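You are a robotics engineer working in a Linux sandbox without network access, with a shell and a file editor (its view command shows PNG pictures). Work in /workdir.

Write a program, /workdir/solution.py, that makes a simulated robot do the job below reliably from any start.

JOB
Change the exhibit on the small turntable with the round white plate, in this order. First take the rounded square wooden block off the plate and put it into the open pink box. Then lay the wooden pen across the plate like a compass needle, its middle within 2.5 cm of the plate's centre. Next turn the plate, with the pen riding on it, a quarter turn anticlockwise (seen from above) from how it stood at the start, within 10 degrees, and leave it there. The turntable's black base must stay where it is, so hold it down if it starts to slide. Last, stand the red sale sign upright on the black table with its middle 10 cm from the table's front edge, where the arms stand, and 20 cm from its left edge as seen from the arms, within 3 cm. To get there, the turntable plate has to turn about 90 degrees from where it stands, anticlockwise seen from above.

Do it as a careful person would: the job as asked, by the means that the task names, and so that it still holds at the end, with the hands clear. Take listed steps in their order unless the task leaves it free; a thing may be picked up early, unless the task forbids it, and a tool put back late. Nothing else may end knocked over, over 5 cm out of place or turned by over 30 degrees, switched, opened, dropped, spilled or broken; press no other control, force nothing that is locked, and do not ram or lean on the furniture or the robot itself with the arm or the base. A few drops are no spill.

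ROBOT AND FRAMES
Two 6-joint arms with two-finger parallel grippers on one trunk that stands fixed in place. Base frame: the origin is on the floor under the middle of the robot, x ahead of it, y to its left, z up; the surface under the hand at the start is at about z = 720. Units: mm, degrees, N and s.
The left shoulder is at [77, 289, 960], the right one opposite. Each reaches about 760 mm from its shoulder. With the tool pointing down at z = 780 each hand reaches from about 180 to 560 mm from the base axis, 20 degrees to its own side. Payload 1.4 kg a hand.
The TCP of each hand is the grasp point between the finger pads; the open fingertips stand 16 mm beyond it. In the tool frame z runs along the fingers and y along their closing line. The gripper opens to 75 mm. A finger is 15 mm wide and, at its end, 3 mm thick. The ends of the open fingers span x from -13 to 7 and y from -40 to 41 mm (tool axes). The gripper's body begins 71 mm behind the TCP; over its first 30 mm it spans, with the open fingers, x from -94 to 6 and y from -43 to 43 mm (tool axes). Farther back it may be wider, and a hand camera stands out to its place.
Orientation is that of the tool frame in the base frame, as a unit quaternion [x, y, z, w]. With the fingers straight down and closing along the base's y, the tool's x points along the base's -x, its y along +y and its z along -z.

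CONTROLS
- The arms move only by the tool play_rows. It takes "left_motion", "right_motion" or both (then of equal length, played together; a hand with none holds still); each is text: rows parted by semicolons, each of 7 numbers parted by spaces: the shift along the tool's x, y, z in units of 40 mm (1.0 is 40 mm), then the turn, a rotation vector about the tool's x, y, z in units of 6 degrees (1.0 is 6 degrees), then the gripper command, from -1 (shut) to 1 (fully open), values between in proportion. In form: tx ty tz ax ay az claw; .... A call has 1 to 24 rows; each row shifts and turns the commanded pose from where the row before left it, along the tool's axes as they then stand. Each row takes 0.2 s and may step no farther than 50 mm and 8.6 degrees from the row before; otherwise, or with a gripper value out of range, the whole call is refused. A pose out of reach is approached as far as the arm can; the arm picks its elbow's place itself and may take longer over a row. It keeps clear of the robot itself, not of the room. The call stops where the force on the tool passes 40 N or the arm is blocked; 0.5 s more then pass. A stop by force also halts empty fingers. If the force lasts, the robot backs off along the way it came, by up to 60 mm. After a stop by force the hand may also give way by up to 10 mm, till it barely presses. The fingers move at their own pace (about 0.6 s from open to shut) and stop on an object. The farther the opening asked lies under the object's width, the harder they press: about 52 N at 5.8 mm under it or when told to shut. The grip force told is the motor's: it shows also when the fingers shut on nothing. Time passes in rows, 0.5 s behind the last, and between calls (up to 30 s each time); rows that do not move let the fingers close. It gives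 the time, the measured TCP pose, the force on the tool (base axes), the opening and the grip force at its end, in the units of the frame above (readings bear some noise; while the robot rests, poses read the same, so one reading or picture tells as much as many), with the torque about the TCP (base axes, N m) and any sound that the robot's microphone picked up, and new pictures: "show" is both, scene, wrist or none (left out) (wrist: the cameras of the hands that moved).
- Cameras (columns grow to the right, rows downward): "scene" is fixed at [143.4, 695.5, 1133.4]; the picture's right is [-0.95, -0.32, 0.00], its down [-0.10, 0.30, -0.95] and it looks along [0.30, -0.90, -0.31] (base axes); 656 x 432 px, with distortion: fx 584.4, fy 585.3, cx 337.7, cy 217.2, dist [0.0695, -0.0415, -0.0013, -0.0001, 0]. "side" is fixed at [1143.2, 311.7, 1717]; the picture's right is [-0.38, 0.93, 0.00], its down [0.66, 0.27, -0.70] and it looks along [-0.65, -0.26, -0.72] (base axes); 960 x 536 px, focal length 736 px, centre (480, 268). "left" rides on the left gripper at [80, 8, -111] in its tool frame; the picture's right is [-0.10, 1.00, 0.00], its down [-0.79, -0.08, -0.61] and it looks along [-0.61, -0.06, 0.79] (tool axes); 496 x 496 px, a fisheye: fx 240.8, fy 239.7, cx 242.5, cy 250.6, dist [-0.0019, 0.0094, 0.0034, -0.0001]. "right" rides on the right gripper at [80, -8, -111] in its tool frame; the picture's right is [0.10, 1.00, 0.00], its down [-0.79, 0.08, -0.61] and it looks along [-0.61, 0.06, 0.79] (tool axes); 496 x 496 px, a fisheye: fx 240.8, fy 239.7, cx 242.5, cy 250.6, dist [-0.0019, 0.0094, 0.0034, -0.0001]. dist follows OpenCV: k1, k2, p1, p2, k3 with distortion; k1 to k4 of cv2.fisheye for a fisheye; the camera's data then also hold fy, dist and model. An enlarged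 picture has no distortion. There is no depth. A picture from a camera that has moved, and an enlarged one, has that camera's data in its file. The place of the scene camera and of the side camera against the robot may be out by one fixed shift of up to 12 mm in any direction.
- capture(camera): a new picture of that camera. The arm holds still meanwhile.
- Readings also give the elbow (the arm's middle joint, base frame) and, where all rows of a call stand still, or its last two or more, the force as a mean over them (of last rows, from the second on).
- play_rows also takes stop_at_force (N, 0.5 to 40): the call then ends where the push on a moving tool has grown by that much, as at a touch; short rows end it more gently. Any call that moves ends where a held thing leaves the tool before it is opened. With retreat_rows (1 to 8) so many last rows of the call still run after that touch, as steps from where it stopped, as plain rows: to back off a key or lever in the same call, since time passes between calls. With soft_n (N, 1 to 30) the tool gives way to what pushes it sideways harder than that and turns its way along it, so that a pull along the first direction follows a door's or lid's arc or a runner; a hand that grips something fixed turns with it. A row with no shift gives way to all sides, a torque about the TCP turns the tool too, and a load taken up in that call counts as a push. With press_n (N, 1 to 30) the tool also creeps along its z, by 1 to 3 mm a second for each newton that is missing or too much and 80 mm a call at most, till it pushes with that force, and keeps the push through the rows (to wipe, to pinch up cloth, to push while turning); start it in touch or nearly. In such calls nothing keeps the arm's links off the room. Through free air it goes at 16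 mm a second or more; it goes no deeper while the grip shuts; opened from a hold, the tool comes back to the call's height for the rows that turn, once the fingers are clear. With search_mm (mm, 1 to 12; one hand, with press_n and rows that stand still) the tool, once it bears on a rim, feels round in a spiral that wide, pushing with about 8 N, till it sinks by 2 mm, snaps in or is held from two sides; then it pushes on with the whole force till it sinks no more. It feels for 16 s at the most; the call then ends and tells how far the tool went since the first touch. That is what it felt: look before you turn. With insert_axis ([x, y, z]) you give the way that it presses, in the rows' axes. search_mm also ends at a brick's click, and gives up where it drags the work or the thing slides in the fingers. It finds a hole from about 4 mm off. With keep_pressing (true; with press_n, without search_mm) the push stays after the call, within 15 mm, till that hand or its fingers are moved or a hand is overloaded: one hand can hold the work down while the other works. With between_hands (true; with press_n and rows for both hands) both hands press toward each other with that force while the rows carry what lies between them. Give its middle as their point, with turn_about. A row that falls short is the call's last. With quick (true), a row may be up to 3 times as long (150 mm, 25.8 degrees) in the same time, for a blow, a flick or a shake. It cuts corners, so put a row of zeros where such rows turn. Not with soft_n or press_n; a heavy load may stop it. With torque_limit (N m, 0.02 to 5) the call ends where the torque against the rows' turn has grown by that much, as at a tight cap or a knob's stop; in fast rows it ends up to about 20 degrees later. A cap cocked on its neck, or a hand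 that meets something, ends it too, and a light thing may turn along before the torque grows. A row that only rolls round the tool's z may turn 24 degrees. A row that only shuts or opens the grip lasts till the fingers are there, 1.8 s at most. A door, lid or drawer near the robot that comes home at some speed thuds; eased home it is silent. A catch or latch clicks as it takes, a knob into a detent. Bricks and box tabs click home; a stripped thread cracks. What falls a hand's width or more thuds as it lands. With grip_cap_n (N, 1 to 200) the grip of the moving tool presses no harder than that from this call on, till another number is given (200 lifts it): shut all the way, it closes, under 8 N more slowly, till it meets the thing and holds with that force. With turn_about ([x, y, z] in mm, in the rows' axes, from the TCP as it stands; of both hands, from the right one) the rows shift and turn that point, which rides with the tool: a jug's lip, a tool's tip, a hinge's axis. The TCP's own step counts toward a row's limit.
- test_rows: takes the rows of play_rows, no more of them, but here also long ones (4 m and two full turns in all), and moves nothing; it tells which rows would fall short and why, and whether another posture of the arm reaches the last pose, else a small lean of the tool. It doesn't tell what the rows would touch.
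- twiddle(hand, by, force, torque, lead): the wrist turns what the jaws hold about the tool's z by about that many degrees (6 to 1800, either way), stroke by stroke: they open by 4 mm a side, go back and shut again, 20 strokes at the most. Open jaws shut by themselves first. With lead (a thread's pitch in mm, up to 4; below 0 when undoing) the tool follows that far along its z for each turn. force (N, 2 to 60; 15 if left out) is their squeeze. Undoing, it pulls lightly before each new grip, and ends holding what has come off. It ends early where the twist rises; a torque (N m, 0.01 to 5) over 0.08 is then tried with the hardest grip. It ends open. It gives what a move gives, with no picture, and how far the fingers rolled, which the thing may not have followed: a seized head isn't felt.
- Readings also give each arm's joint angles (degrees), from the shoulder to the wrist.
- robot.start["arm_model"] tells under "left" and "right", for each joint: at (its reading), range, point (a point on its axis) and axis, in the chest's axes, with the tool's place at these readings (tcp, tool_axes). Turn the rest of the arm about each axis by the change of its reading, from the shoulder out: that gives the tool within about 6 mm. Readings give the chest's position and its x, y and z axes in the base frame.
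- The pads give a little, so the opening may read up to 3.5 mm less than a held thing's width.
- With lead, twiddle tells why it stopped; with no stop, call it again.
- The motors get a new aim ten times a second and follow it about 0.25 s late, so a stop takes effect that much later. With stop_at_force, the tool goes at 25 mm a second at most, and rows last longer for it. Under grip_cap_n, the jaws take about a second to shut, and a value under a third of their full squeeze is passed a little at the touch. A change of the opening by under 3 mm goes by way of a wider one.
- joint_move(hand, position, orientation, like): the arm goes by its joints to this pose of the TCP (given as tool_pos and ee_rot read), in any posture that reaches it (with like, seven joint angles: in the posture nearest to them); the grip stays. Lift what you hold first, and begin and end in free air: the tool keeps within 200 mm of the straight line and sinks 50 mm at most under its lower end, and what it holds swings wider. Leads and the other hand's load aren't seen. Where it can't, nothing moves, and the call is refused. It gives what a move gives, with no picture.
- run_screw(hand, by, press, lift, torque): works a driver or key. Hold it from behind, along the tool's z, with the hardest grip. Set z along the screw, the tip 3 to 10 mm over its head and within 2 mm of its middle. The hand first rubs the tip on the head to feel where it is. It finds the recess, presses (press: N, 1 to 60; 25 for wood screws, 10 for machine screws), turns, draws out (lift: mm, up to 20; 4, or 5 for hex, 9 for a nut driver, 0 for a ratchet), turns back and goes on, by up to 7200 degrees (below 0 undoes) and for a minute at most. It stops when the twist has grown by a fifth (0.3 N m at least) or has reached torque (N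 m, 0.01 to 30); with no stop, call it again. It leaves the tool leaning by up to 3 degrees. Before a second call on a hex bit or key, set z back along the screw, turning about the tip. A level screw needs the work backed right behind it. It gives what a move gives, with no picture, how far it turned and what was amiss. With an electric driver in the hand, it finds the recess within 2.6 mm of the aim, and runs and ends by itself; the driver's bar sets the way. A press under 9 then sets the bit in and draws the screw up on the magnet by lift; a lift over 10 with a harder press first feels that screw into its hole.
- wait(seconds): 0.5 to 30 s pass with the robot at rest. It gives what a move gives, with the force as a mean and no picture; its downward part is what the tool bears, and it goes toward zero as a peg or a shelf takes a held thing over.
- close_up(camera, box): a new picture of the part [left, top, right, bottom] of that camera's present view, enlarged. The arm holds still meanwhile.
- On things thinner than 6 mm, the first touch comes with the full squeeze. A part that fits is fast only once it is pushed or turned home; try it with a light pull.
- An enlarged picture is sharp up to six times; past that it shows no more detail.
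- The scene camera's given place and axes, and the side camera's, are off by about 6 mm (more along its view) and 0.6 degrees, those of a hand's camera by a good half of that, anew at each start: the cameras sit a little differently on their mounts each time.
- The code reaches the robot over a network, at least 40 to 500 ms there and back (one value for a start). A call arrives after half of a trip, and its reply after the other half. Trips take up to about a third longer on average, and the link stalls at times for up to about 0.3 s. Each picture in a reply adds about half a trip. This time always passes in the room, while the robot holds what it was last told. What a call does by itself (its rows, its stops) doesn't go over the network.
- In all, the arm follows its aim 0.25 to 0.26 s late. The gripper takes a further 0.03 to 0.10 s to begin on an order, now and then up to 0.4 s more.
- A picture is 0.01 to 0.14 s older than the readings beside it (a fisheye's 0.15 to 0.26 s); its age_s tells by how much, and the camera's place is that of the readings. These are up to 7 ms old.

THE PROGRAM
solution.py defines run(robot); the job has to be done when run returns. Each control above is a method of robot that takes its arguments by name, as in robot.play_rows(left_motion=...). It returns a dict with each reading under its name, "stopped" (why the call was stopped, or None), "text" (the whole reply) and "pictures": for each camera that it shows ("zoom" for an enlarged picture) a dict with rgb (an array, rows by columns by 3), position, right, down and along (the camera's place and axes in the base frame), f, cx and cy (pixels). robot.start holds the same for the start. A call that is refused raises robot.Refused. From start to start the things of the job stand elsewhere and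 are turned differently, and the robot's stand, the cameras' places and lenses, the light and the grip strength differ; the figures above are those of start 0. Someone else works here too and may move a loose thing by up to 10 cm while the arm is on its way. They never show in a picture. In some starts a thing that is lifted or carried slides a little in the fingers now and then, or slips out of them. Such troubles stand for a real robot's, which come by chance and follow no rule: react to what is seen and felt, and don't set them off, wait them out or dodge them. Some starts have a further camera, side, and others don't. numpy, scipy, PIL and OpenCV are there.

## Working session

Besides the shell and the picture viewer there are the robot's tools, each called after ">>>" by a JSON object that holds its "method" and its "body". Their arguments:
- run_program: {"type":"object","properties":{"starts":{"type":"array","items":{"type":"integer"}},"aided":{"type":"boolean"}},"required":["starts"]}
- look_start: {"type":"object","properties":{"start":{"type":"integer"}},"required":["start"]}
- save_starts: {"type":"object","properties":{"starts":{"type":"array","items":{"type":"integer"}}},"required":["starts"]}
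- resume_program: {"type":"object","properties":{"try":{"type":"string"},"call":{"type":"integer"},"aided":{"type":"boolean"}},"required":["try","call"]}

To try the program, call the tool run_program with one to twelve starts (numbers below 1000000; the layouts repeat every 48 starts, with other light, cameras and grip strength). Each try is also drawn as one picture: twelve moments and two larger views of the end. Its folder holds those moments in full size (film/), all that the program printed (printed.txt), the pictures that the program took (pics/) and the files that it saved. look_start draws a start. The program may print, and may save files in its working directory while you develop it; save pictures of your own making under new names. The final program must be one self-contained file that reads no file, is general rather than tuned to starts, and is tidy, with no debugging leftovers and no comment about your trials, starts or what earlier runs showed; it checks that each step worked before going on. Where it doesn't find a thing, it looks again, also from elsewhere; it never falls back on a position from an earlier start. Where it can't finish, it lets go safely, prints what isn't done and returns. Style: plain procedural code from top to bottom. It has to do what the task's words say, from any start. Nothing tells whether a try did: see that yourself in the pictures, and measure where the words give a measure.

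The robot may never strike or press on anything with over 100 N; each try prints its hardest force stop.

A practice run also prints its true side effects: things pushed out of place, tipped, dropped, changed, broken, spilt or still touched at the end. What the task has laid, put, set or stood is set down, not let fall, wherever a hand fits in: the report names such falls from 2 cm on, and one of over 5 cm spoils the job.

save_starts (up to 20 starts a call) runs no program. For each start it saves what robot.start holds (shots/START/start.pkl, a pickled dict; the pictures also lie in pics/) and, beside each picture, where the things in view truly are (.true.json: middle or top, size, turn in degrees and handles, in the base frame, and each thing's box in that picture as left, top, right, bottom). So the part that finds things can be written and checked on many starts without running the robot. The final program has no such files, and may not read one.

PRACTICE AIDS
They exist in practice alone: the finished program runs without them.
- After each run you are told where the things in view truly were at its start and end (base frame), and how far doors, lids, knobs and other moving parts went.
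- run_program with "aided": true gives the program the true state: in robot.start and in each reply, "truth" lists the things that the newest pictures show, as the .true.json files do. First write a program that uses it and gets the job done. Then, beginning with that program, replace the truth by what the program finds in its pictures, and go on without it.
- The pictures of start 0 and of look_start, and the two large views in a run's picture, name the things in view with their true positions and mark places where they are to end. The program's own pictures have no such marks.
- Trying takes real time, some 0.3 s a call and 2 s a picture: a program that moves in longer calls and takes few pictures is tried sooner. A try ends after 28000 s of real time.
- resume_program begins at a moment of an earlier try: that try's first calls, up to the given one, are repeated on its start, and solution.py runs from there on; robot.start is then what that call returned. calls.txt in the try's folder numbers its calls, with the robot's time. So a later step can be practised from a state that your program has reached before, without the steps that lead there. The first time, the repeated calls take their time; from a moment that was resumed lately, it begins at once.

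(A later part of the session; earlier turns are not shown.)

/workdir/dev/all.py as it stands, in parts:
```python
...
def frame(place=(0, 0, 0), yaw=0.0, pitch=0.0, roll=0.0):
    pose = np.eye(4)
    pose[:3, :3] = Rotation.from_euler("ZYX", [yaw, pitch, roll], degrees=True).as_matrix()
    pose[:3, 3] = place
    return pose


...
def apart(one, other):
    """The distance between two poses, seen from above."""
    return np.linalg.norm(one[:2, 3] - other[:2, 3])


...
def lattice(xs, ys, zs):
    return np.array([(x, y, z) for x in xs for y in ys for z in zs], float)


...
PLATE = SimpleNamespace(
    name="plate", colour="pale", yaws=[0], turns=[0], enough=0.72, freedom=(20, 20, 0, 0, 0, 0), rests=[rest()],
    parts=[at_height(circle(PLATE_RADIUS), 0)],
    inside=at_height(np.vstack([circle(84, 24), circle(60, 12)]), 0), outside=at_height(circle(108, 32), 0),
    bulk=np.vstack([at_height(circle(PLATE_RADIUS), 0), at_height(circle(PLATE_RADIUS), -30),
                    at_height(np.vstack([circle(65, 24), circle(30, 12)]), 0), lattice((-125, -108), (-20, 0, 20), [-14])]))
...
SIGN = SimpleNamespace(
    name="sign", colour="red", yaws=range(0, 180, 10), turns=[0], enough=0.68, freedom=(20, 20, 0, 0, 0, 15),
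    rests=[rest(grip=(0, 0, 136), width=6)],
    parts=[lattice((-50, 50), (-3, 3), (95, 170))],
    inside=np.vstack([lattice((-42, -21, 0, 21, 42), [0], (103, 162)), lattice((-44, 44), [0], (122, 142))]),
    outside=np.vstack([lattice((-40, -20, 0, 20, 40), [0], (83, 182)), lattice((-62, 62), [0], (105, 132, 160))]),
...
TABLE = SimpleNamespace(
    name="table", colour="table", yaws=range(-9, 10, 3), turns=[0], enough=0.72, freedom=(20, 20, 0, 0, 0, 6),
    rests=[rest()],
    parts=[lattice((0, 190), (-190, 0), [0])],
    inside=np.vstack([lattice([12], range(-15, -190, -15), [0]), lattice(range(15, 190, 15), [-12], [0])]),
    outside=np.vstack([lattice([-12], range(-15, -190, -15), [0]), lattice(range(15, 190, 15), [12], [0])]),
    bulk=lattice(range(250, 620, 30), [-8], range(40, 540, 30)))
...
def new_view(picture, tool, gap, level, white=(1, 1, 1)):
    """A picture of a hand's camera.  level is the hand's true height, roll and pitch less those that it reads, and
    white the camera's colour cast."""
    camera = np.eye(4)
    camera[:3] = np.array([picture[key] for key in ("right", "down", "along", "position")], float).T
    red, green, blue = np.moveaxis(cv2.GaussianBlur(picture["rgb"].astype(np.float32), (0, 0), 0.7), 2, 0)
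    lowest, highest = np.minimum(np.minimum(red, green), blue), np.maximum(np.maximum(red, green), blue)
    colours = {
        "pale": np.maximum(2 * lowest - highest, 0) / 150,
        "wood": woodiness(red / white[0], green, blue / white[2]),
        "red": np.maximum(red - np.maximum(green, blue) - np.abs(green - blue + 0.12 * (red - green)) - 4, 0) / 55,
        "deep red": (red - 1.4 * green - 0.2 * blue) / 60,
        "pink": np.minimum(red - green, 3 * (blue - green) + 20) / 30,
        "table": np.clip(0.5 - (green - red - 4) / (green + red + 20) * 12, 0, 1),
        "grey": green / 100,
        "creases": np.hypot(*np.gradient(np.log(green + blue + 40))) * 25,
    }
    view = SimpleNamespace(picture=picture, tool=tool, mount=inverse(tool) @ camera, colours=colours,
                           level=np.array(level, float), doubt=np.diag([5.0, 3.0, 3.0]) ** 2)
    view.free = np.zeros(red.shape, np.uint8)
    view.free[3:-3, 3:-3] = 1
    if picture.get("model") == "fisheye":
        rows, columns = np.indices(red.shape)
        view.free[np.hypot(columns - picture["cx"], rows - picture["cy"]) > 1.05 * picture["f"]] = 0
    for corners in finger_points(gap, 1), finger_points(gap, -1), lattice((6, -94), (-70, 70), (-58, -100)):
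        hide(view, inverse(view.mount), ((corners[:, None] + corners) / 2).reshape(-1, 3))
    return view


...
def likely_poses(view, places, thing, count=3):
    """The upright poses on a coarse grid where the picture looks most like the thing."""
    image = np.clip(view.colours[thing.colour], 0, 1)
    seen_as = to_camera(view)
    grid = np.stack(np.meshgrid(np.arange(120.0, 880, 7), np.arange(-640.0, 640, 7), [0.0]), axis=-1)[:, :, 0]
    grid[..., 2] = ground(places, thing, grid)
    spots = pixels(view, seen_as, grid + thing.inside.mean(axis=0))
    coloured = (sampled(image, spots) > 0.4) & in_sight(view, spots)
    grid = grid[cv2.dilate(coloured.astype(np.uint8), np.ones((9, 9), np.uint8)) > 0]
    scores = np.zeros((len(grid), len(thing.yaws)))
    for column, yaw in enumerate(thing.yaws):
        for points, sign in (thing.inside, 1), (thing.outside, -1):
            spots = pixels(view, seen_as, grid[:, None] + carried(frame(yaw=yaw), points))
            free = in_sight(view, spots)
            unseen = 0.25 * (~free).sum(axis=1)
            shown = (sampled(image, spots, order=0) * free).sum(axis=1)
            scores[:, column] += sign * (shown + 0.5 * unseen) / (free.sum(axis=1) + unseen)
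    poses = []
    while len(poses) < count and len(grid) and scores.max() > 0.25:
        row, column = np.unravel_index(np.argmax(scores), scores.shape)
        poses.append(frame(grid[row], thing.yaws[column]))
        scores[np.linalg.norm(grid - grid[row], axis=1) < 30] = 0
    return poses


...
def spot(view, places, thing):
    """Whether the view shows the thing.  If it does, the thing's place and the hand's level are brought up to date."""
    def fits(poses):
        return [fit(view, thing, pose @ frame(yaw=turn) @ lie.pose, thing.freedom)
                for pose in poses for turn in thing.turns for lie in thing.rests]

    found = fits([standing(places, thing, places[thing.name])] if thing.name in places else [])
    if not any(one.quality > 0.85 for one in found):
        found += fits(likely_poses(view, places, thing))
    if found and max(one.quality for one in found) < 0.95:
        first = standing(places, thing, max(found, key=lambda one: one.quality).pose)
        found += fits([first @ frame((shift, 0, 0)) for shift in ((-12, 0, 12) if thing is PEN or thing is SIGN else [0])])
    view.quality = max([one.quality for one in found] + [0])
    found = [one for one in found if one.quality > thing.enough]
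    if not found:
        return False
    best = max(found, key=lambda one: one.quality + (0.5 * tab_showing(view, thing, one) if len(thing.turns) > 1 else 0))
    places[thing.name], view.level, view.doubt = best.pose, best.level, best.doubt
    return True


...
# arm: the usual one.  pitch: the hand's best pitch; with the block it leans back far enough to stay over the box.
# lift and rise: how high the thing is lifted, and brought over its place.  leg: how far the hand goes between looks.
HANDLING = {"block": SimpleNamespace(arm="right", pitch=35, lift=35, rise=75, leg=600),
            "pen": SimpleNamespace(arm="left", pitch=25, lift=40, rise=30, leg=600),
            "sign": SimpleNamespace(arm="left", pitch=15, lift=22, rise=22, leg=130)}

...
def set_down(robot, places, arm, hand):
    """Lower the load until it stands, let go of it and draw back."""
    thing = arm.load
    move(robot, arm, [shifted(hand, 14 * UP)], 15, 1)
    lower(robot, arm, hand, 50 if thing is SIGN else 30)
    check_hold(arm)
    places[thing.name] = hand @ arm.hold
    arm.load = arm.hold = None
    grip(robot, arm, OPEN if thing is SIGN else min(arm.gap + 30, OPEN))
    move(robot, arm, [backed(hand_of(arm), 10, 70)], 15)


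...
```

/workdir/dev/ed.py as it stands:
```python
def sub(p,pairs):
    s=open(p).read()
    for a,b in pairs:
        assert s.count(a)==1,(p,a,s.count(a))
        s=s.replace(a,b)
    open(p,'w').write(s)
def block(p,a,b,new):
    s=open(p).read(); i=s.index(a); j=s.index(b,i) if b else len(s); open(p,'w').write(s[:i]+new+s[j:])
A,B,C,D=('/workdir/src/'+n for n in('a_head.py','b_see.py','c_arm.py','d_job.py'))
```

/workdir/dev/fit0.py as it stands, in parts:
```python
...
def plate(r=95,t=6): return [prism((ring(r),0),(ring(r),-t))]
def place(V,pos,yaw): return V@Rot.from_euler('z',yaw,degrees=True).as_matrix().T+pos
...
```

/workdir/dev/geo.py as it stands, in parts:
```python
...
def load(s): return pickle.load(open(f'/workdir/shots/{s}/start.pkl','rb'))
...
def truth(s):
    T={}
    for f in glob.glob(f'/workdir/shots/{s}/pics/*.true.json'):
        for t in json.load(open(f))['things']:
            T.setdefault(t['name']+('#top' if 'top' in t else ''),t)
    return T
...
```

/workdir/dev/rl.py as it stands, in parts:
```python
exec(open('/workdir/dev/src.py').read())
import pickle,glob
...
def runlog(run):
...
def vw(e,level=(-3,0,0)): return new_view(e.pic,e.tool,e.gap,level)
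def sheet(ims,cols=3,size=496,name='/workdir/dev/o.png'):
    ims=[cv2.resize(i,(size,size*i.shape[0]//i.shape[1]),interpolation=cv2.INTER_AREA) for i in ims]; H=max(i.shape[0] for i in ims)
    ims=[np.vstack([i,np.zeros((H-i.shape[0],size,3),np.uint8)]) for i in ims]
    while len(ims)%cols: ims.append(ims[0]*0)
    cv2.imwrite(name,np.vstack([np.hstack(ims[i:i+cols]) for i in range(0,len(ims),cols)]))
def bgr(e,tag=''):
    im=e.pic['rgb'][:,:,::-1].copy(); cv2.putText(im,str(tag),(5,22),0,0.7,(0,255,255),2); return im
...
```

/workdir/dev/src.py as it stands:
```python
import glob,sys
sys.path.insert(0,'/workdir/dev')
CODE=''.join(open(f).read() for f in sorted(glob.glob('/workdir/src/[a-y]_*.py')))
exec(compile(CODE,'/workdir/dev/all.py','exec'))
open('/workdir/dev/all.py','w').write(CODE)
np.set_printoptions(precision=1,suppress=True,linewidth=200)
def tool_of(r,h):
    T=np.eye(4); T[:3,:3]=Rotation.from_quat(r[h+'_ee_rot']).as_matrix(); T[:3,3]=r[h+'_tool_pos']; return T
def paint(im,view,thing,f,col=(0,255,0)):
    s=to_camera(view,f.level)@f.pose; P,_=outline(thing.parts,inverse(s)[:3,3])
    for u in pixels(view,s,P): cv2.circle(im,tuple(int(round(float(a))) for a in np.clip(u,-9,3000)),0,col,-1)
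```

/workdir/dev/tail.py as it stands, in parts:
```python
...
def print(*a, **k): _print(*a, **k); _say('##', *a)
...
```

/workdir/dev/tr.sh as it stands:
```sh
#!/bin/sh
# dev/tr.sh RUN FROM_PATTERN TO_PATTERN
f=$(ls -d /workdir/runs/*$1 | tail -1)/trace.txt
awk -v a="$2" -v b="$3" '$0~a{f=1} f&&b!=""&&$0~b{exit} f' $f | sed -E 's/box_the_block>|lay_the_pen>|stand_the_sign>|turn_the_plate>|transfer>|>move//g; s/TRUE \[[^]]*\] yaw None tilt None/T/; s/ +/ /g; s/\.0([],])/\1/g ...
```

View /workdir/dev/o.png

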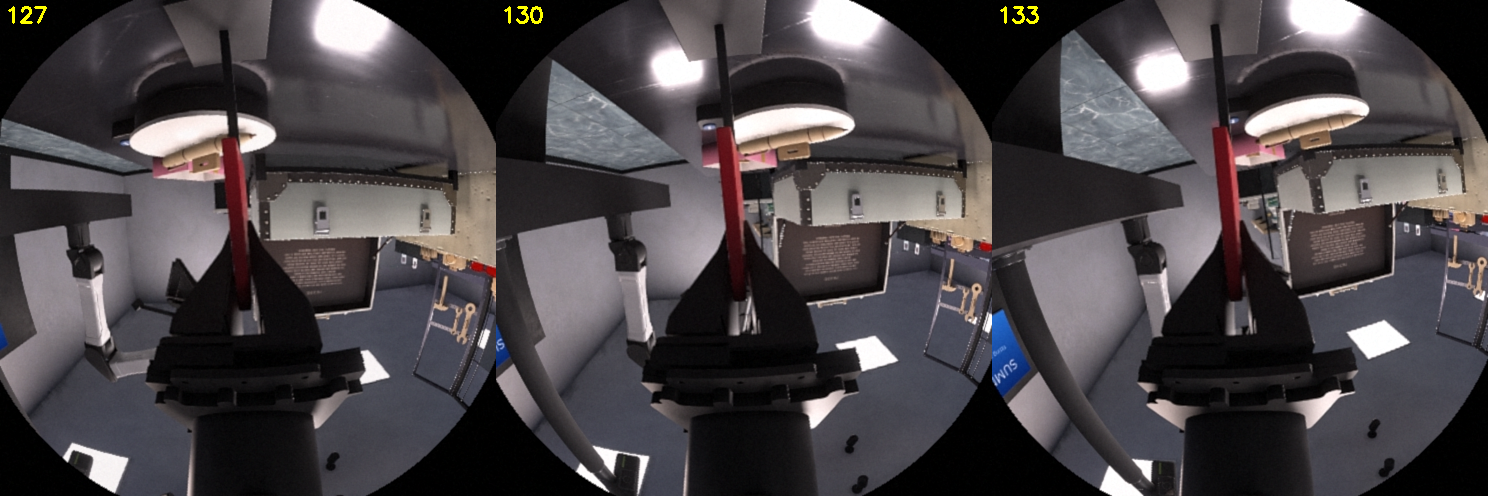

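```bash
cd /workdir && grep -h -B2 -A3 -m1 'table q' runs/013_start5/trace.txt | cut -c1-200; for r in runs/01[345]_*; do python - $r <<'E'
import sys,re,pickle,numpy as np
d=sys.argv[1]; st,L=pickle.load(open(d+'/log.pkl','rb')); pc=[t for t in st['truth'] if t['name']=='turntable plate'][0]['centre']
o=[]
for m in re.finditer(r'table q(\S+) (at (\[.*?\]) yaw (\S+)|NOT)',open(d+'/trace.txt').read()):
    if m.group(3): p=np.array([float(x) for x in re.findall(r'-?[\d.]+',m.group(3))]); o.append('%s %s y%s'%(m.group(1),(p[:2]-pc[:2]-[-220,420]).round().astype(int),m.group(4)))
    else: o.append(m.group(1)+' NOT')
print(d[5:],*o[:2],sep=' | ')
E
done; python dev/rl.py 013_start5 5
```

```text
5 LOOK survey
    plate q0.93 at [445.4 -43.6 762. ] yaw -0 tilt 0  TRUE [430.0, -50.0, 758.0] yaw None tilt None 0.0
    table q0.83 at [134.4 359.3 720. ] yaw 3 tilt 0
    pen q0.97 at [375.  241.4 720. ] yaw 3 tilt 0  TRUE [371.0, 240.0, 741.0] yaw 0.0 tilt 0 
    sign q0.00 NOT FOUND  TRUE [662.0, 78.0, 805.0] yaw -90.0 tilt 0 
    level [ 1.8 -0.1  0.2]
013_start1 | 0.90 [7 0] y-1 | 0.90 [ 9 -5] y-1
013_start10 | 0.99 [ 0 -4] y0 | 0.95 [  3 -10] y-0
013_start11 | 0.95 [ 1 -5] y0 | 0.96 [0 4] y0
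013_start12 | 0.93 [11  3] y-1 | 0.92 [13  2] y-1
013_start2 | 0.99 [ -6 -12] y1 | 0.97 [-7 -3] y1
013_start4 | 0.98 [6 9] y-3 | 0.95 [5 4] y-3
013_start5 | 0.83 [-76 -11] y3 | 0.88 [-4 -2] y3
013_start6 | 0.88 [ -5 -17] y2 | 0.93 [ -6 -13] y3
013_start7 | 0.88 [-1 -5] y1 | 0.92 [-2 -4] y1
013_start8 | 0.97 [-14  -1] y3 | 0.97 [-12  -2] y3
014_start13 | 0.73 [-4 -5] y4 | 0.87 [-10   0] y4
014_start14 | 0.82 [ -2 -13] y2 | 0.89 [ -1 -13] y2
014_start15 | 0.86 [ 4 -4] y-0 | 0.88 [  8 -18] y-0
014_start16 | 0.87 [ 0 10] y-3 | 0.90 [ 1 14] y-3
014_start17 | 0.87 [8 9] y-3 | 0.92 [ 6 17] y-3
014_start18 | 0.76 [ 0 10] y-1 | 0.89 [ 0 18] y-1
014_start19 | 0.99 [-1 -6] y1 | 0.96 [ 1 -4] y1
014_start20 | 0.85 [8 3] y-2
014_start21 | 0.91 [ 1 -1] y-1 | 0.97 [2 2] y-1
014_start22 | 0.74 [ 3 -3] y2 | 0.86 [  2 -10] y1
014_start23 | 0.88 [-6 -3] y2 | 0.91 [-4 -4] y1
014_start24 | 0.91 [-11   6] y2 | 0.93 [-11   8] y2
015_start20 | 0.82 [8 3] y-2 | 0.85 [10  2] y-1
015_start25 | 0.85 [-6 -1] y0 | 0.87 [-5  0] y0
015_start27 | 0.70 NOT | 0.39 NOT
015_start28 | 0.88 [ 1 -4] y-0 | 0.91 [ 2 -3] y-1
015_start29 | 0.89 [-2  2] y0 | 0.90 [-3  5] y0
015_start30 | 0.72 NOT | 0.50 NOT
015_start32 | 0.99 [ -5 -12] y2 | 0.96 [-5 -6] y2
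015_start34 | 0.71 NOT | 0.63 NOT
015_start35 | 0.87 [ -9 -13] y4 | 0.90 [ -8 -20] y4
015_start36 | 0.76 [5 9] y-3 | 0.88 [6 7] y-3
015_start37 | 0.86 [-4 -6] y-0 | 0.88 [ -6 -10] y0
015_start38 | 0.86 [3 2] y-1 | 0.89 [1 9] y-1
```

```bash
cd /workdir && cat > dev/t_x.py <<'E'
exec(open('/workdir/dev/rl.py').read().split("if __name__")[0])
ims=[];ms=[]
for run,n in (('013_start5',5),('015_start27',5),('015_start30',5),('014_start13',5)):
    e=runlog(run)[n]; v=vw(e,(-4,0,0)); places={}
    spot(v,places,PLATE); TABLE.enough=0.3; spot(v,places,TABLE); print(v.quality,places['table'][:3,3])
    im=bgr(e,n); paint(im,v,TABLE,SimpleNamespace(pose=places['table'],level=v.level)); ims.append(im[:260,100:460])
    ms.append(cv2.cvtColor((np.clip(v.colours['table'],0,1)*255).astype(np.uint8),cv2.COLOR_GRAY2BGR)[:260,100:460])
sheet(ims+ms,4,450)
E
python dev/t_x.py
```

```text
0.807064684070275 [208.3 363.2 720. ]
0.7064984630239637 [214.5 334.  720. ]
0.7165298997838131 [203.3 315.7 720. ]
0.7280767902177544 [205.7 315.1 720. ]
```

View /workdir/dev/o.png

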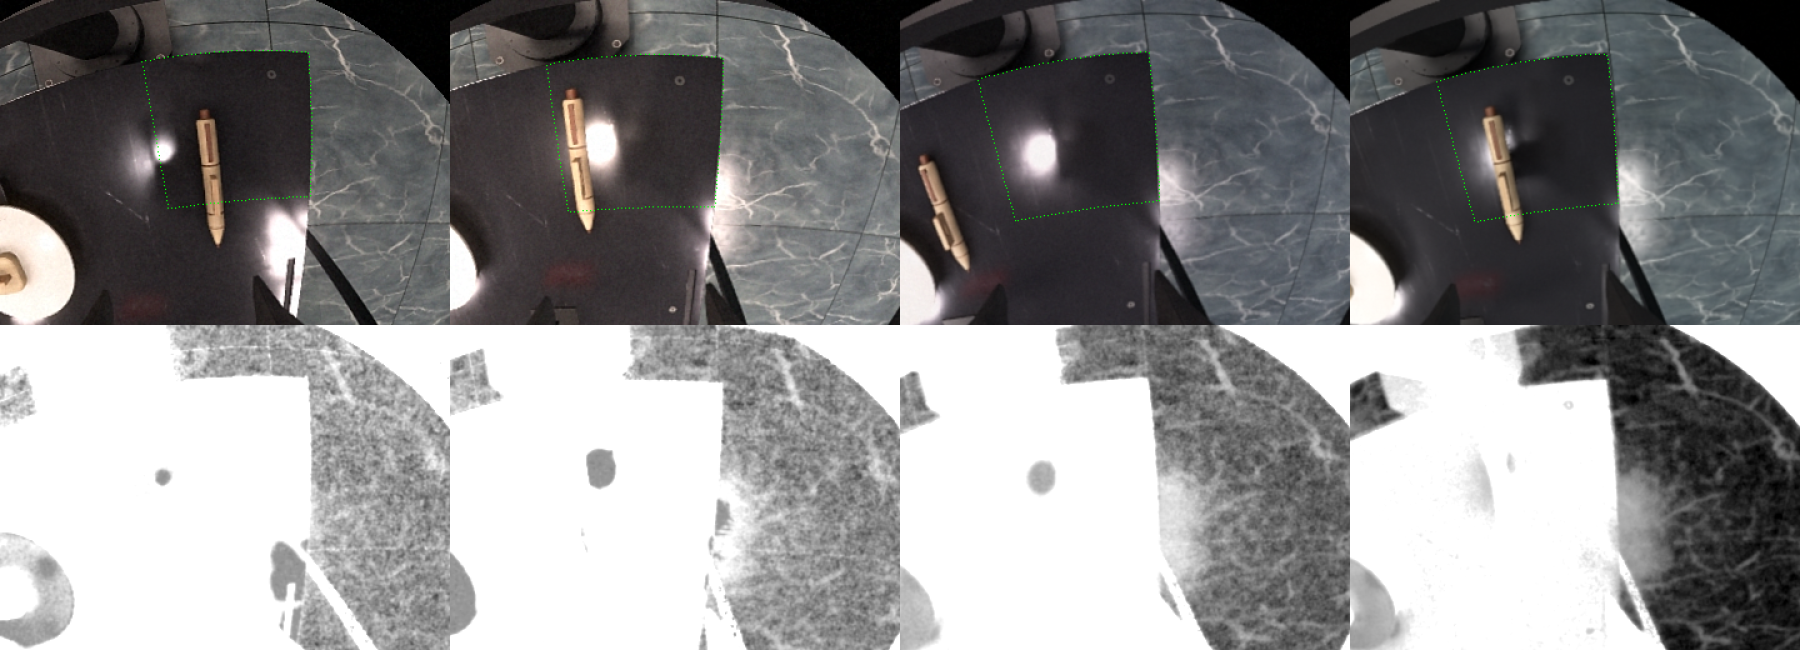

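```bash
cd /workdir && cat > dev/t_tab.py <<'E'
exec(open('/workdir/dev/rl.py').read().split("if __name__")[0])
from multiprocessing import Pool
import re,os
cv2.setNumThreads(1)
def variants(v):
    red,green,blue=np.moveaxis(cv2.GaussianBlur(v.picture['rgb'].astype(np.float32),(0,0),0.7),2,0)
    g=(green-red)/(green+red+20); tint=np.median(g[(green>25)&(green<90)&(v.free>0)])
    t2=np.percentile(g[(green>25)&(v.free>0)],30)
    lg=np.log(green+10); ref=np.percentile(lg[v.free>0],25)
    return {'old':v.colours['table'],
            'pct':np.clip(1.3-(g-t2)*14,0,1),
            'pct+d':np.clip(1.3-(g-t2)*14,0,1)*np.clip(1.35-0.9*(lg-ref),0.3,1.3),
            'pct+d2':np.clip(1.3-(g-t2)*14,0,1)-0.8*(np.clip(lg-ref,-1,1.0)-0.3),
            }
def items():
    out=[]
    for d in sorted(glob.glob('/workdir/runs/01[2-9]_*')):
        if not os.path.exists(d+'/trace.txt'): continue
        T=open(d+'/trace.txt').read(); E=runlog(d)
        for m in re.finditer(r'(\d+) LOOK (\S+)\n    plate.*\n    table.*\n(?:.*\n)*?    level \[(.*)\]',T):
            e=E[int(m.group(1))]
            if 'plate' in e.truth: out.append((d[-11:],int(m.group(1)),m.group(2),e,[float(x) for x in m.group(3).split()]))
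    return out
def one(it):
    d,n,w,e,lev=it; pc=np.array(e.truth['plate']['centre']); corner=pc[:2]+[-220,420]
    v=vw(e,(-4,0,0) if w=='survey' else lev); P={'plate':frame((*pc[:2],762))}; spot(v,P,PLATE); row={}
    for k,im in variants(v).items():
        u=SimpleNamespace(**vars(v)); u.colours=dict(v.colours,table=im); p=dict(P); ok=spot(u,p,TABLE)
        row[k]=(u.quality,*((p['table'][:2,3]-corner) if ok else (np.nan,np.nan)))
    return d,n,w,row
if __name__=='__main__':
    np.set_printoptions(precision=2)
    R=Pool(2).map(one,items())
    for k in R[0][3]:
        A=np.array([r[3][k] for r in R]); ok=~np.isnan(A[:,1]); er=np.hypot(A[ok,1],A[ok,2])
        print(k,len(A),'found',ok.sum(),'q>.8',(A[:,0]>.8).sum(),'q>.9',(A[:,0]>.9).sum(),'meanq %.3f'%A[:,0].mean(),'err rms %.1f'%np.sqrt((er**2).mean()),'>25',(er>25).sum())
    for d,n,w,row in R:
        if min(b[0] for b in row.values())<0.72 or any(np.hypot(b[1],b[2])>25 for b in row.values()): print(d,n,w,*[np.array(b) for b in row.values()])
E
time python dev/t_tab.py
```

```text
old 116 found 96 q>.8 87 q>.9 44 meanq 0.839 err rms 10.5 >25 1
pct 116 found 79 q>.8 63 q>.9 14 meanq 0.756 err rms 10.9 >25 1
pct+d 116 found 103 q>.8 92 q>.9 58 meanq 0.866 err rms 43.9 >25 4
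pct+d2 116 found 102 q>.8 93 q>.9 67 meanq 0.880 err rms 10.4 >25 1
012_start26 5 survey [ 0.77 -2.44 -5.47] [0.62  nan  nan] [   0.83    7.71 -236.27] [ 0.89 -2.25 -5.39]
/012_start3 5 survey [0.77 3.35 0.7 ] [0.61  nan  nan] [   0.85    6.07 -212.82] [0.89 3.56 0.96]
014_start13 5 survey [ 0.73 -4.37 -4.87] [0.49  nan  nan] [ 0.73 -4.64 -4.08] [ 0.74 -4.55 -4.01]
014_start14 5 survey [  0.83  -1.38 -13.22] [0.63  nan  nan] [  0.86  -1.47 -13.02] [  0.86  -1.4  -13.05]
014_start14 137 stand_the_sign>locate [ 0.88 -5.36 -8.76] [0.71  nan  nan] [ 0.91 -6.28 -8.43] [ 0.93 -6.16 -7.5 ]
014_start17 5 survey [0.87 7.92 9.09] [0.7 nan nan] [0.88 7.6  9.24] [0.87 7.76 9.21]
014_start18 5 survey [0.76 0.61 9.5 ] [0.65  nan  nan] [0.77 1.06 9.57] [0.76 1.13 9.6 ]
014_start20 5 survey [0.85 7.64 2.88] [0.58  nan  nan] [0.84 7.38 4.21] [0.83 7.64 3.9 ]
014_start22 5 survey [ 0.74  3.02 -3.18] [0.56  nan  nan] [ 0.78  3.03 -2.93] [ 0.75  2.87 -2.42]
014_start23 5 survey [ 0.88 -5.83 -2.56] [0.7 nan nan] [ 0.84 -6.03 -2.24] [ 0.85 -6.21 -2.23]
015_start20 5 survey [0.82 7.77 3.02] [0.58  nan  nan] [0.84 7.75 4.91] [0.81 8.04 4.82]
015_start20 140 stand_the_sign>locate [0.85 9.14 5.59] [0.71  nan  nan] [0.85 8.37 6.63] [0.86 8.38 5.82]
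015_start25 5 survey [ 0.85 -5.78 -1.12] [0.57  nan  nan] [ 0.85 -5.22 -0.68] [ 0.85 -5.14 -0.98]
015_start25 124 stand_the_sign>locate [ 0.87 -5.05 -0.16] [0.72  nan  nan] [ 0.88 -5.19 -0.36] [ 0.9  -5.14 -0.43]
015_start27 5 survey [0.71  nan  nan] [ 0.74  5.23 13.14] [ 0.81  5.69 13.51] [ 0.79  5.6  13.44]
015_start27 7 survey [0.37  nan  nan] [0.56  nan  nan] [0.62  nan  nan] [0.65  nan  nan]
015_start27 8 survey>find>locate [0.6 nan nan] [0.61  nan  nan] [0.42  nan  nan] [0.65  nan  nan]
015_start27 10 survey>find>locate [0.69  nan  nan] [0.68  nan  nan] [ 0.8   7.47 11.5 ] [ 0.79  7.39 11.46]
015_start27 12 survey>find>locate [0.59  nan  nan] [0.61  nan  nan] [0.62  nan  nan] [0.64  nan  nan]
015_start30 5 survey [0.72  nan  nan] [0.58  nan  nan] [ 0.78 -6.09 -4.31] [ 0.77 -5.95 -4.21]
015_start30 7 survey [0.5 nan nan] [0.51  nan  nan] [0.62  nan  nan] [0.62  nan  nan]
015_start30 8 survey>find>locate [0.5 nan nan] [0.49  nan  nan] [0.6 nan nan] [0.59  nan  nan]
015_start30 10 survey>find>locate [0.7 nan nan] [0.56  nan  nan] [ 0.77 -7.28 -0.3 ] [ 0.83 -7.19  0.13]
015_start30 12 survey>find>locate [0.51  nan  nan] [0.5 nan nan] [0.63  nan  nan] [0.62  nan  nan]
015_start30 14 survey>find>locate [0.56  nan  nan] [0.51  nan  nan] [   0.78    3.99 -294.07] [0.49  nan  nan]
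015_start30 16 survey>find>locate [0.54  nan  nan] [0.53  nan  nan] [0.43  nan  nan] [0.65  nan  nan]
015_start30 18 survey>find>locate [0.64  nan  nan] [0.34  nan  nan] [ 0.77 -4.8  -2.67] [ 0.74 -4.58 -2.82]
015_start30 20 survey>find>locate [0.44  nan  nan] [0.51  nan  nan] [0.68  nan  nan] [0.66  nan  nan]
015_start30 22 survey>find>locate [0.54  nan  nan] [0.41  nan  nan] [0.6 nan nan] [0.62  nan  nan]
015_start30 24 survey>find>locate [0.6 nan nan] [0.42  nan  nan] [0.57  nan  nan] [0.69  nan  nan]
015_start30 26 survey>find>locate [0.5 nan nan] [0.35  nan  nan] [0.44  nan  nan] [0.59  nan  nan]
015_start30 28 survey>find>locate [  0.99 -28.17  -8.97] [  0.95 -29.02  -6.29] [  0.99 -28.79  -8.88] [  1.   -29.15  -8.13]
015_start34 5 survey [0.71  nan  nan] [0.56  nan  nan] [0.77 4.11 5.34] [0.76 2.5  3.32]
015_start34 7 survey [0.62  nan  nan] [0.52  nan  nan] [0.65  nan  nan] [0.68  nan  nan]
015_start34 8 survey>find>locate [0.64  nan  nan] [0.5 nan nan] [0.65  nan  nan] [0.67  nan  nan]
015_start34 10 survey>find>locate [0.75 2.74 5.61] [0.53  nan  nan] [0.79 1.49 7.33] [0.81 1.42 6.49]
015_start36 5 survey [0.76 4.67 9.29] [0.56  nan  nan] [0.78 4.03 9.67] [ 0.84  4.12 10.08]
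015_start37 5 survey [ 0.86 -4.04 -5.5 ] [0.64  nan  nan] [ 0.94 -4.79 -4.  ] [ 0.95 -4.54 -3.88]
015_start38 5 survey [0.86 2.83 2.52] [0.7 nan nan] [0.87 2.68 2.46] [0.86 2.6  2.74]
real	1m33.184s
user	2m53.067s
sys	0m3.039s
```

```bash
cd /workdir && cat > dev/t_tab.py <<'E'
exec(open('/workdir/dev/rl.py').read().split("if __name__")[0].replace("exec(open('/workdir/dev/src.py').read())","exec(open('/workdir/dev/src.py').read().replace('exec(compile(CODE,','exec(compile(CODE.replace(\"np.arange(120.0, 880\",\"np.arange(180.0, 880\"),'))"))
from multiprocessing import Pool
import re,os
cv2.setNumThreads(1)
def variants(v):
    red,green,blue=np.moveaxis(cv2.GaussianBlur(v.picture['rgb'].astype(np.float32),(0,0),0.7),2,0)
    g=(green-red)/(green+red+20)
    t2=np.percentile(g[(green>25)&(v.free>0)],30)
    lg=np.log(green+10); ref=np.percentile(lg[v.free>0],25)
    d2=np.clip(1.3-(g-t2)*14,0,1)-0.8*(np.clip(lg-ref,-1,1.0)-0.3)
    old=v.colours['table']
    return {'old130':(old,130),'d2-130':(d2,130),'old+d130':(old-0.8*(np.clip(lg-ref,-1,1.0)-0.3),130),
            'lin130':(1.3-(g-t2)*8-0.8*np.clip(lg-ref,-1,1.5),130),
            'fix130':(np.clip(old+0.2,0,1)-0.8*np.clip(np.log((green+10)/70),-1,1),130)}
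def items():
    out=[]
    for d in sorted(glob.glob('/workdir/runs/01[2-9]_*')):
        if not os.path.exists(d+'/trace.txt'): continue
        T=open(d+'/trace.txt').read(); E=runlog(d)
        for m in re.finditer(r'(\d+) LOOK (\S+)\n    plate.*\n    table.*\n(?:.*\n)*?    level \[(.*)\]',T):
            e=E[int(m.group(1))]
            if 'plate' in e.truth: out.append((d[-11:],int(m.group(1)),m.group(2),e,[float(x) for x in m.group(3).split()]))
    return out
def one(it):
    d,n,w,e,lev=it; pc=np.array(e.truth['plate']['centre']); corner=pc[:2]+[-220,420]
    v=vw(e,(-4,0,0) if w=='survey' else lev); P={'plate':frame((*pc[:2],762))}; spot(v,P,PLATE); row={}
    for k,(im,ln) in variants(v).items():
        TABLE.parts=[lattice((0,190),(-ln,0),[0])]
        TABLE.inside=np.vstack([lattice([12], range(-15, -ln, -15), [0]), lattice(range(15, 190, 15), [-12], [0])])
        TABLE.outside=np.vstack([lattice([-12], range(-15, -ln, -15), [0]), lattice(range(15, 190, 15), [12], [0])])
        u=SimpleNamespace(**vars(v)); u.colours=dict(v.colours,table=im); p=dict(P); ok=spot(u,p,TABLE)
        row[k]=(u.quality,*((p['table'][:2,3]-corner) if ok else (np.nan,np.nan)))
    return d,n,w,row
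if __name__=='__main__':
    np.set_printoptions(precision=2)
    R=Pool(2).map(one,items())
    for k in R[0][3]:
        A=np.array([r[3][k] for r in R]); ok=~np.isnan(A[:,1]); er=np.hypot(A[ok,1],A[ok,2])
        print(k,len(A),'found',ok.sum(),'q>.8',(A[:,0]>.8).sum(),'q>.9',(A[:,0]>.9).sum(),'meanq %.3f'%A[:,0].mean(),'err rms %.1f'%np.sqrt((er**2).mean()),'>25',(er>25).sum())
    for d,n,w,row in R:
        if min(b[0] for b in row.values())<0.8 or any(np.hypot(b[1],b[2])>25 for b in row.values()): print(d,n,w[-6:],*['%.2f%s'%(b[0],' BAD%.0f'%np.hypot(b[1],b[2]) if np.hypot(b[1],b[2])>25 else '') for b in row.values()])
E
time python dev/t_tab.py
```

```text
old130 116 found 102 q>.8 98 q>.9 85 meanq 0.911 err rms 51.2 >25 2
d2-130 116 found 110 q>.8 101 q>.9 88 meanq 0.930 err rms 122.2 >25 10
old+d130 116 found 108 q>.8 102 q>.9 93 meanq 0.939 err rms 95.9 >25 8
lin130 116 found 109 q>.8 102 q>.9 91 meanq 0.934 err rms 93.2 >25 8
fix130 116 found 104 q>.8 101 q>.9 93 meanq 0.923 err rms 64.1 >25 4
015_start27 7 survey 0.59 0.73 BAD374 0.71 0.76 BAD381 0.54
015_start27 8 locate 0.70 0.75 BAD381 0.73 BAD382 0.49 0.56
015_start27 12 locate 0.70 0.73 BAD342 0.68 0.80 BAD358 0.57
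015_start27 14 locate 0.71 0.77 BAD453 0.77 BAD453 0.74 0.72
015_start30 7 survey 0.60 0.72 0.71 0.81 BAD332 0.42
015_start30 8 locate 0.60 0.69 0.69 0.74 BAD346 0.44
015_start30 12 locate 0.63 0.72 0.72 0.79 BAD344 0.40
015_start30 14 locate 0.71 0.73 BAD421 0.73 BAD420 0.73 BAD415 0.74 BAD416
015_start30 16 locate 0.66 0.76 BAD699 0.71 0.53 0.67
015_start30 18 locate 0.75 0.83 0.82 0.83 0.81
015_start30 20 locate 0.49 0.78 BAD381 0.76 BAD384 0.75 BAD377 0.72 BAD376
015_start30 22 locate 0.67 0.64 0.76 BAD279 0.67 0.66
015_start30 24 locate 0.66 0.53 0.59 0.54 0.60
015_start30 26 locate 0.56 0.61 0.61 0.63 0.62
015_start30 28 locate 0.99 BAD29 1.00 BAD30 1.00 BAD30 0.99 BAD30 1.00 BAD30
015_start34 5 survey 0.73 0.81 0.82 0.84 0.85
015_start34 7 survey 0.71 0.74 BAD326 0.80 BAD325 0.63 0.59
015_start34 8 locate 0.72 BAD507 0.73 BAD331 0.75 BAD353 0.61 0.73 BAD320
015_start34 10 locate 0.73 0.82 0.84 0.87 0.88
real	1m30.762s
user	2m48.263s
sys	0m3.823s
```

```bash
cd /workdir && python - <<'E'
s=open('dev/t_tab.py').read()
i=s.index("    return {'old130'"); j=s.index("def items")
s=s[:i]+'''    fix=np.clip(old+0.2,0,1)-0.8*np.clip(np.log((green+10)/70),-1,1)
    fix2=np.clip(0.7-(green-red-4)/(green+red+20)*12,0,1)-0.8*np.clip(np.log((green+10)/70),-1,1)
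    fix3=np.clip(0.5-(green-red-4)/(green+red+20)*12,0,1)-0.5*np.clip(np.log((green+10)/70),-1,1)
    return {'fix140':(fix,140,140),'fix2':(fix2,140,140),'fix3':(fix3,140,140),'fix3b':(fix3,120,120)}
'''+s[j:]
s=s.replace("(im,ln) in","(im,ln,l2) in").replace("lattice((0,190)","lattice((0,l2)").replace("range(15, 190, 15)","range(15, l2, 15)")
s=s.replace("    np.set_printoptions(precision=2)\n","    np.set_printoptions(precision=2); TABLE.enough=0.5\n")
s=s.replace("'>25',(er>25).sum())","'max false %.2f'%A[ok,0][er>35].max())").replace("<0.8 or any(np.hypot(b[1],b[2])>25 for b in row.values())","<0.88 and any(np.hypot(b[1],b[2])<35 for b in row.values())")
open('dev/t_tab.py','w').write(s)
E
time python dev/t_tab.py
```

```text
fix140 116 found 112 q>.8 100 q>.9 91 meanq 0.917 err rms 180.5 max false 0.70
fix2 116 found 112 q>.8 100 q>.9 91 meanq 0.917 err rms 180.5 max false 0.70
fix3 116 found 112 q>.8 101 q>.9 91 meanq 0.918 err rms 162.0 max false 0.80
fix3b 116 found 112 q>.8 101 q>.9 96 meanq 0.917 err rms 151.4 max false 0.83
/012_start9 5 survey 0.89 0.89 0.89 0.83
014_start13 5 survey 0.82 0.82 0.83 0.88
014_start18 5 survey 0.87 0.87 0.87 0.92
014_start22 5 survey 0.86 0.86 0.86 0.91
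015_start27 5 survey 0.88 0.88 0.88 0.94
015_start27 10 locate 0.88 0.88 0.87 0.93
015_start27 14 locate 0.68 0.68 0.68 0.60
015_start30 5 survey 0.84 0.84 0.84 0.89
015_start30 10 locate 0.84 0.84 0.84 0.89
015_start30 18 locate 0.68 BAD306 0.68 BAD306 0.75 0.78
real	1m9.775s
user	2m4.904s
sys	0m3.130s
```

```bash
cd /workdir && python - <<'E'
exec(open('/workdir/dev/ed.py').read())
sub(A,[('''turns=[0], enough=0.72, freedom=(20, 20, 0, 0, 0, 6),''','''turns=[0], enough=0.78, freedom=(20, 20, 0, 0, 0, 6),'''),
('lattice((0, 190), (-190, 0), [0])','lattice((0, 140), (-140, 0), [0])'),
('''lattice([12], range(-15, -190, -15), [0]), lattice(range(15, 190, 15), [-12], [0])''','''lattice([12], range(-15, -140, -15), [0]), lattice(range(15, 140, 15), [-12], [0])'''),
('''lattice([-12], range(-15, -190, -15), [0]), lattice(range(15, 190, 15), [12], [0])''','''lattice([-12], range(-15, -140, -15), [0]), lattice(range(15, 140, 15), [12], [0])''')])
sub(B,[('''        "table": np.clip(0.5 - (green - red - 4) / (green + red + 20) * 12, 0, 1),
''','''        "table": (np.clip(0.7 - 12 * (green - red - 4) / (green + red + 20), 0, 1)
                  - 0.8 * np.clip(np.log((green + 10) / 70), -1, 1)),
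'''),('np.arange(120.0, 880, 7)','np.arange(176.0, 880, 7)'),
('''    view.quality = max(''','''    if thing is PLATE and "plate" in places:
        for one in found:
            one.quality -= apart(one.pose, places["plate"]) / 500
    view.quality = max(''')])
sub(D,[('''# lift and rise: how high the thing is lifted, and brought over its place.  leg: how far the hand goes between looks.
''','''# lift and rise: how high the thing is lifted, and brought over its place.  leg: how far the hand goes between looks.
# depth: how far the hand feels its way down; the light box would be dragged along if it were pressed on.
'''),('rise=75, leg=600)','rise=75, leg=600, depth=15)'),('rise=30, leg=600)','rise=30, leg=600, depth=20)'),('rise=22, leg=130)','rise=22, leg=130, depth=50)'),
('50 if thing is SIGN else 30)','HANDLING[thing.name].depth)')])
E
dev/tr.sh 015_start35 'stand_the_sign' 'setback' | cut -c1-260; python - <<'E'
import pickle
st,L=pickle.load(open('/workdir/runs/015_start35/log.pkl','rb')); last=None
for n,(name,kw,r) in enumerate(L,1):
    t=[t.get('now') for t in r.get('truth',[]) if t['name']=='turntable plate']
    if t and t!=last: print(n,t,end='; '); last=t
E
```

```text
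89 L; plate q0.94 at [422.1 -59.8 762. ] T 90.3; sign q0.99 at [666.2 -40.4 720. ] yaw 93 tilt 0 TRUE [674, -43, 805] yaw -90.0 tilt 0 ; level [-14.9 5.1 -0. ]
91-92 l pick_up>advance 8 [567 5 902] y-61 p62 err [-0.1 -0.1 0.3] 0.2 gap 75.0 F [-9 4 0]
93 L; plate q0.78 at [420.1 -44. 762. ] T 90.3; sign q0.98 at [667.1 -44.5 720. ] yaw 91 tilt 0 TRUE [674, -43, 805] yaw -90.0 tilt 0 ; level [-17. 4.2 -0.9]
94-94 l pick_up>advance 5 [627 27 905] y-64 p75 err [ 0. -1.9 0. ] 0.2 gap 75.0 F [ 3 -1 1]
95 L; plate q0.83 at [ 335.1 -476.4 762. ] T 90.3; sign q0.75 at [661.9 -38.3 720. ] yaw 90 tilt 0 TRUE [674, -43, 805] yaw -90.0 tilt 0 ; level [-13. 5.2 3.2]
96-97 l pick_up 2 [645 22 885] y-65 p70 err [-1.2 0.5 -4.6] 0.5 gap 75.0 F [ 9 -2 -1]
98-98 l pick_up 1 [667 -25 856] y-65 p70 err [ 0.2 -0.2 4.3] 0.2 gap 75.0 F [-5 2 1]
99-99 l pick_up 1 [658 -30 856] y-65 p70 err [ 0. -0.5 -0.1] 0.7 gap 6.1 F [ 7 -2 0]
101-102 l pick_up 1 [658 -30 878] y-65 p70 err [-1. 1.3 -2.9] 0.4 gap 5.5 F [ 0 1 -4]
103 L; held q0.05/0.27 [662.7 -40.3 739. ] yaw 115 tilt 0 change [ 0. -0. 0. -0. 0. 0.] TRUE ([674, -44, 823], -65, 2); plate q0.89 at [ 329.5 -504.5 762. ] T 90.3; level [-16.4 6. 2.3]
104-105 l carry>advance 7 [542 40 874] y-72 p70 err [-0.7 -0.6 0.4] 0.4 gap 5.5 F [-1 -1 -4]
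106 L; held q0.00/0.26 [547.9 28.2 738.1] yaw 108 tilt 1 change [ 0. 0. 0. 0. -0. -0.] TRUE ([556, 21, 830], -73, 2); plate q0.89 at [ 345.4 -479.6 762. ] T 90.3; level [-18. 4.3 3.3]
107-108 l carry>advance 7 [427 108 875] y-79 p71 err [ 0.8 0.3 -0.2] 0.3 gap 5.5 F [ 0 -2 -5]
109 L; held q0.05/0.26 [430.4 94.5 739.1] yaw 101 tilt 0 change [-0. 0. 0. -0. -0. -0.] TRUE ([440, 88, 837], -80, 3); plate q0.67 NOT FOUND T 103.6; level [-18. 4.3 3.3]
110-111 l carry>advance 7 [312 177 878] y-86 p70 err [ 0.7 -0.3 0.4] 0.5 gap 5.5 F [ 3 3 -3]
112 L; held q0.00/0.59 [315. 162.6 742.5] yaw 94 tilt 0 change [ 0. 0. 0. 0. 0. -0.] TRUE ([323, 155, 847], -87, 4); plate q0.60 NOT FOUND T 103.6; level [-18. 4.3 3.3]
113-113 l set_down 1 [312 177 870] y-86 p70 err [ 0.7 -0.7 1.2] 0.4 gap 5.5 F [1 1 0]
114-114 l set_down>lower 1 [312 177 866] y-86 p70 err [-2.8 -0.1 -1. ] 0.9 gap 5.5 F [-2 -2 -1]
115-115 l set_down>lower 1 [312 177 860] y-86 p70 err [ 2.9 -0.6 1.9] 0.7 gap 5.5 F [ 0 -1 0]
116-116 l set_down>lower 1 [312 177 857] y-86 p70 err [ 0.9 0.9 -0.4] 0.3 gap 5.5 F [1 1 0]
117-117 l set_down>lower 1 [312 177 852] y-86 p70 err [-0.9 -0.7 0. ] 0.5 gap 5.5 F [0 2 0]
118-118 l set_down>lower 1 [312 177 847] y-86 p70 err [-0. 0.5 -0.2] 0.4 gap 5.5 F [0 0 0]
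119-119 l set_down>lower 1 [312 177 841] y-86 p70 err [ 1.6 -0.3 -0.6] 0.3 gap 5.5 F [-3 0 -1]
120-120 l set_down>lower 1 [312 177 836] y-86 p70 err [ 0.2 -0.2 2.1] 0.3 gap 5.5 F [2 1 0]
121-121 l set_down>lower 1 [312 177 833] y-86 p70 err [ 1. -0.8 4.3] 0.5 gap 5.5 F [-1 1 5]
123-123 l set_down 1 [311 185 908] y-86 p71 err [-0.4 1. 2.2] 0.4 gap 75.0 F [-2 -2 -2]
124-124 l travel 1 [344 194 985] y0 p3 err [-0.4 -0.3 1. ] 0.7 gap 75.0 F [-3 2 -2]
126 L; plate q0.91 at [443.3 -48.1 762. ] T 103.6; table q0.90 at [201.5 350. 720. ] yaw 4 tilt 0; sign q0.96 at [329.8 145.6 720. ] yaw 98 tilt 0 TRUE [328, 153, 805] yaw -86.0 tilt 0 ; level [-7.1 2.7 2.3]
## sign off by [ 16. -11.] 5

1 [0.0]; 20 [0.3]; 48 [-1.1]; 49 [-2.4]; 50 [-3.2]; 63 [-3.9]; 64 [79.8]; 73 [86.3]; 74 [86.4]; 82 [86.3]; 83 [87.8]; 84 [90.3]; 107 [103.3]; 108 [103.7]; 109 [103.6]; 160 [107.9]; 161 [94.2]; 162 [90.2]; 163 [88.5]; 
```

```bash
cd /workdir && python dev/rl.py 015_start35 93 95 103 106 109 112
```

```text
(no output)
```

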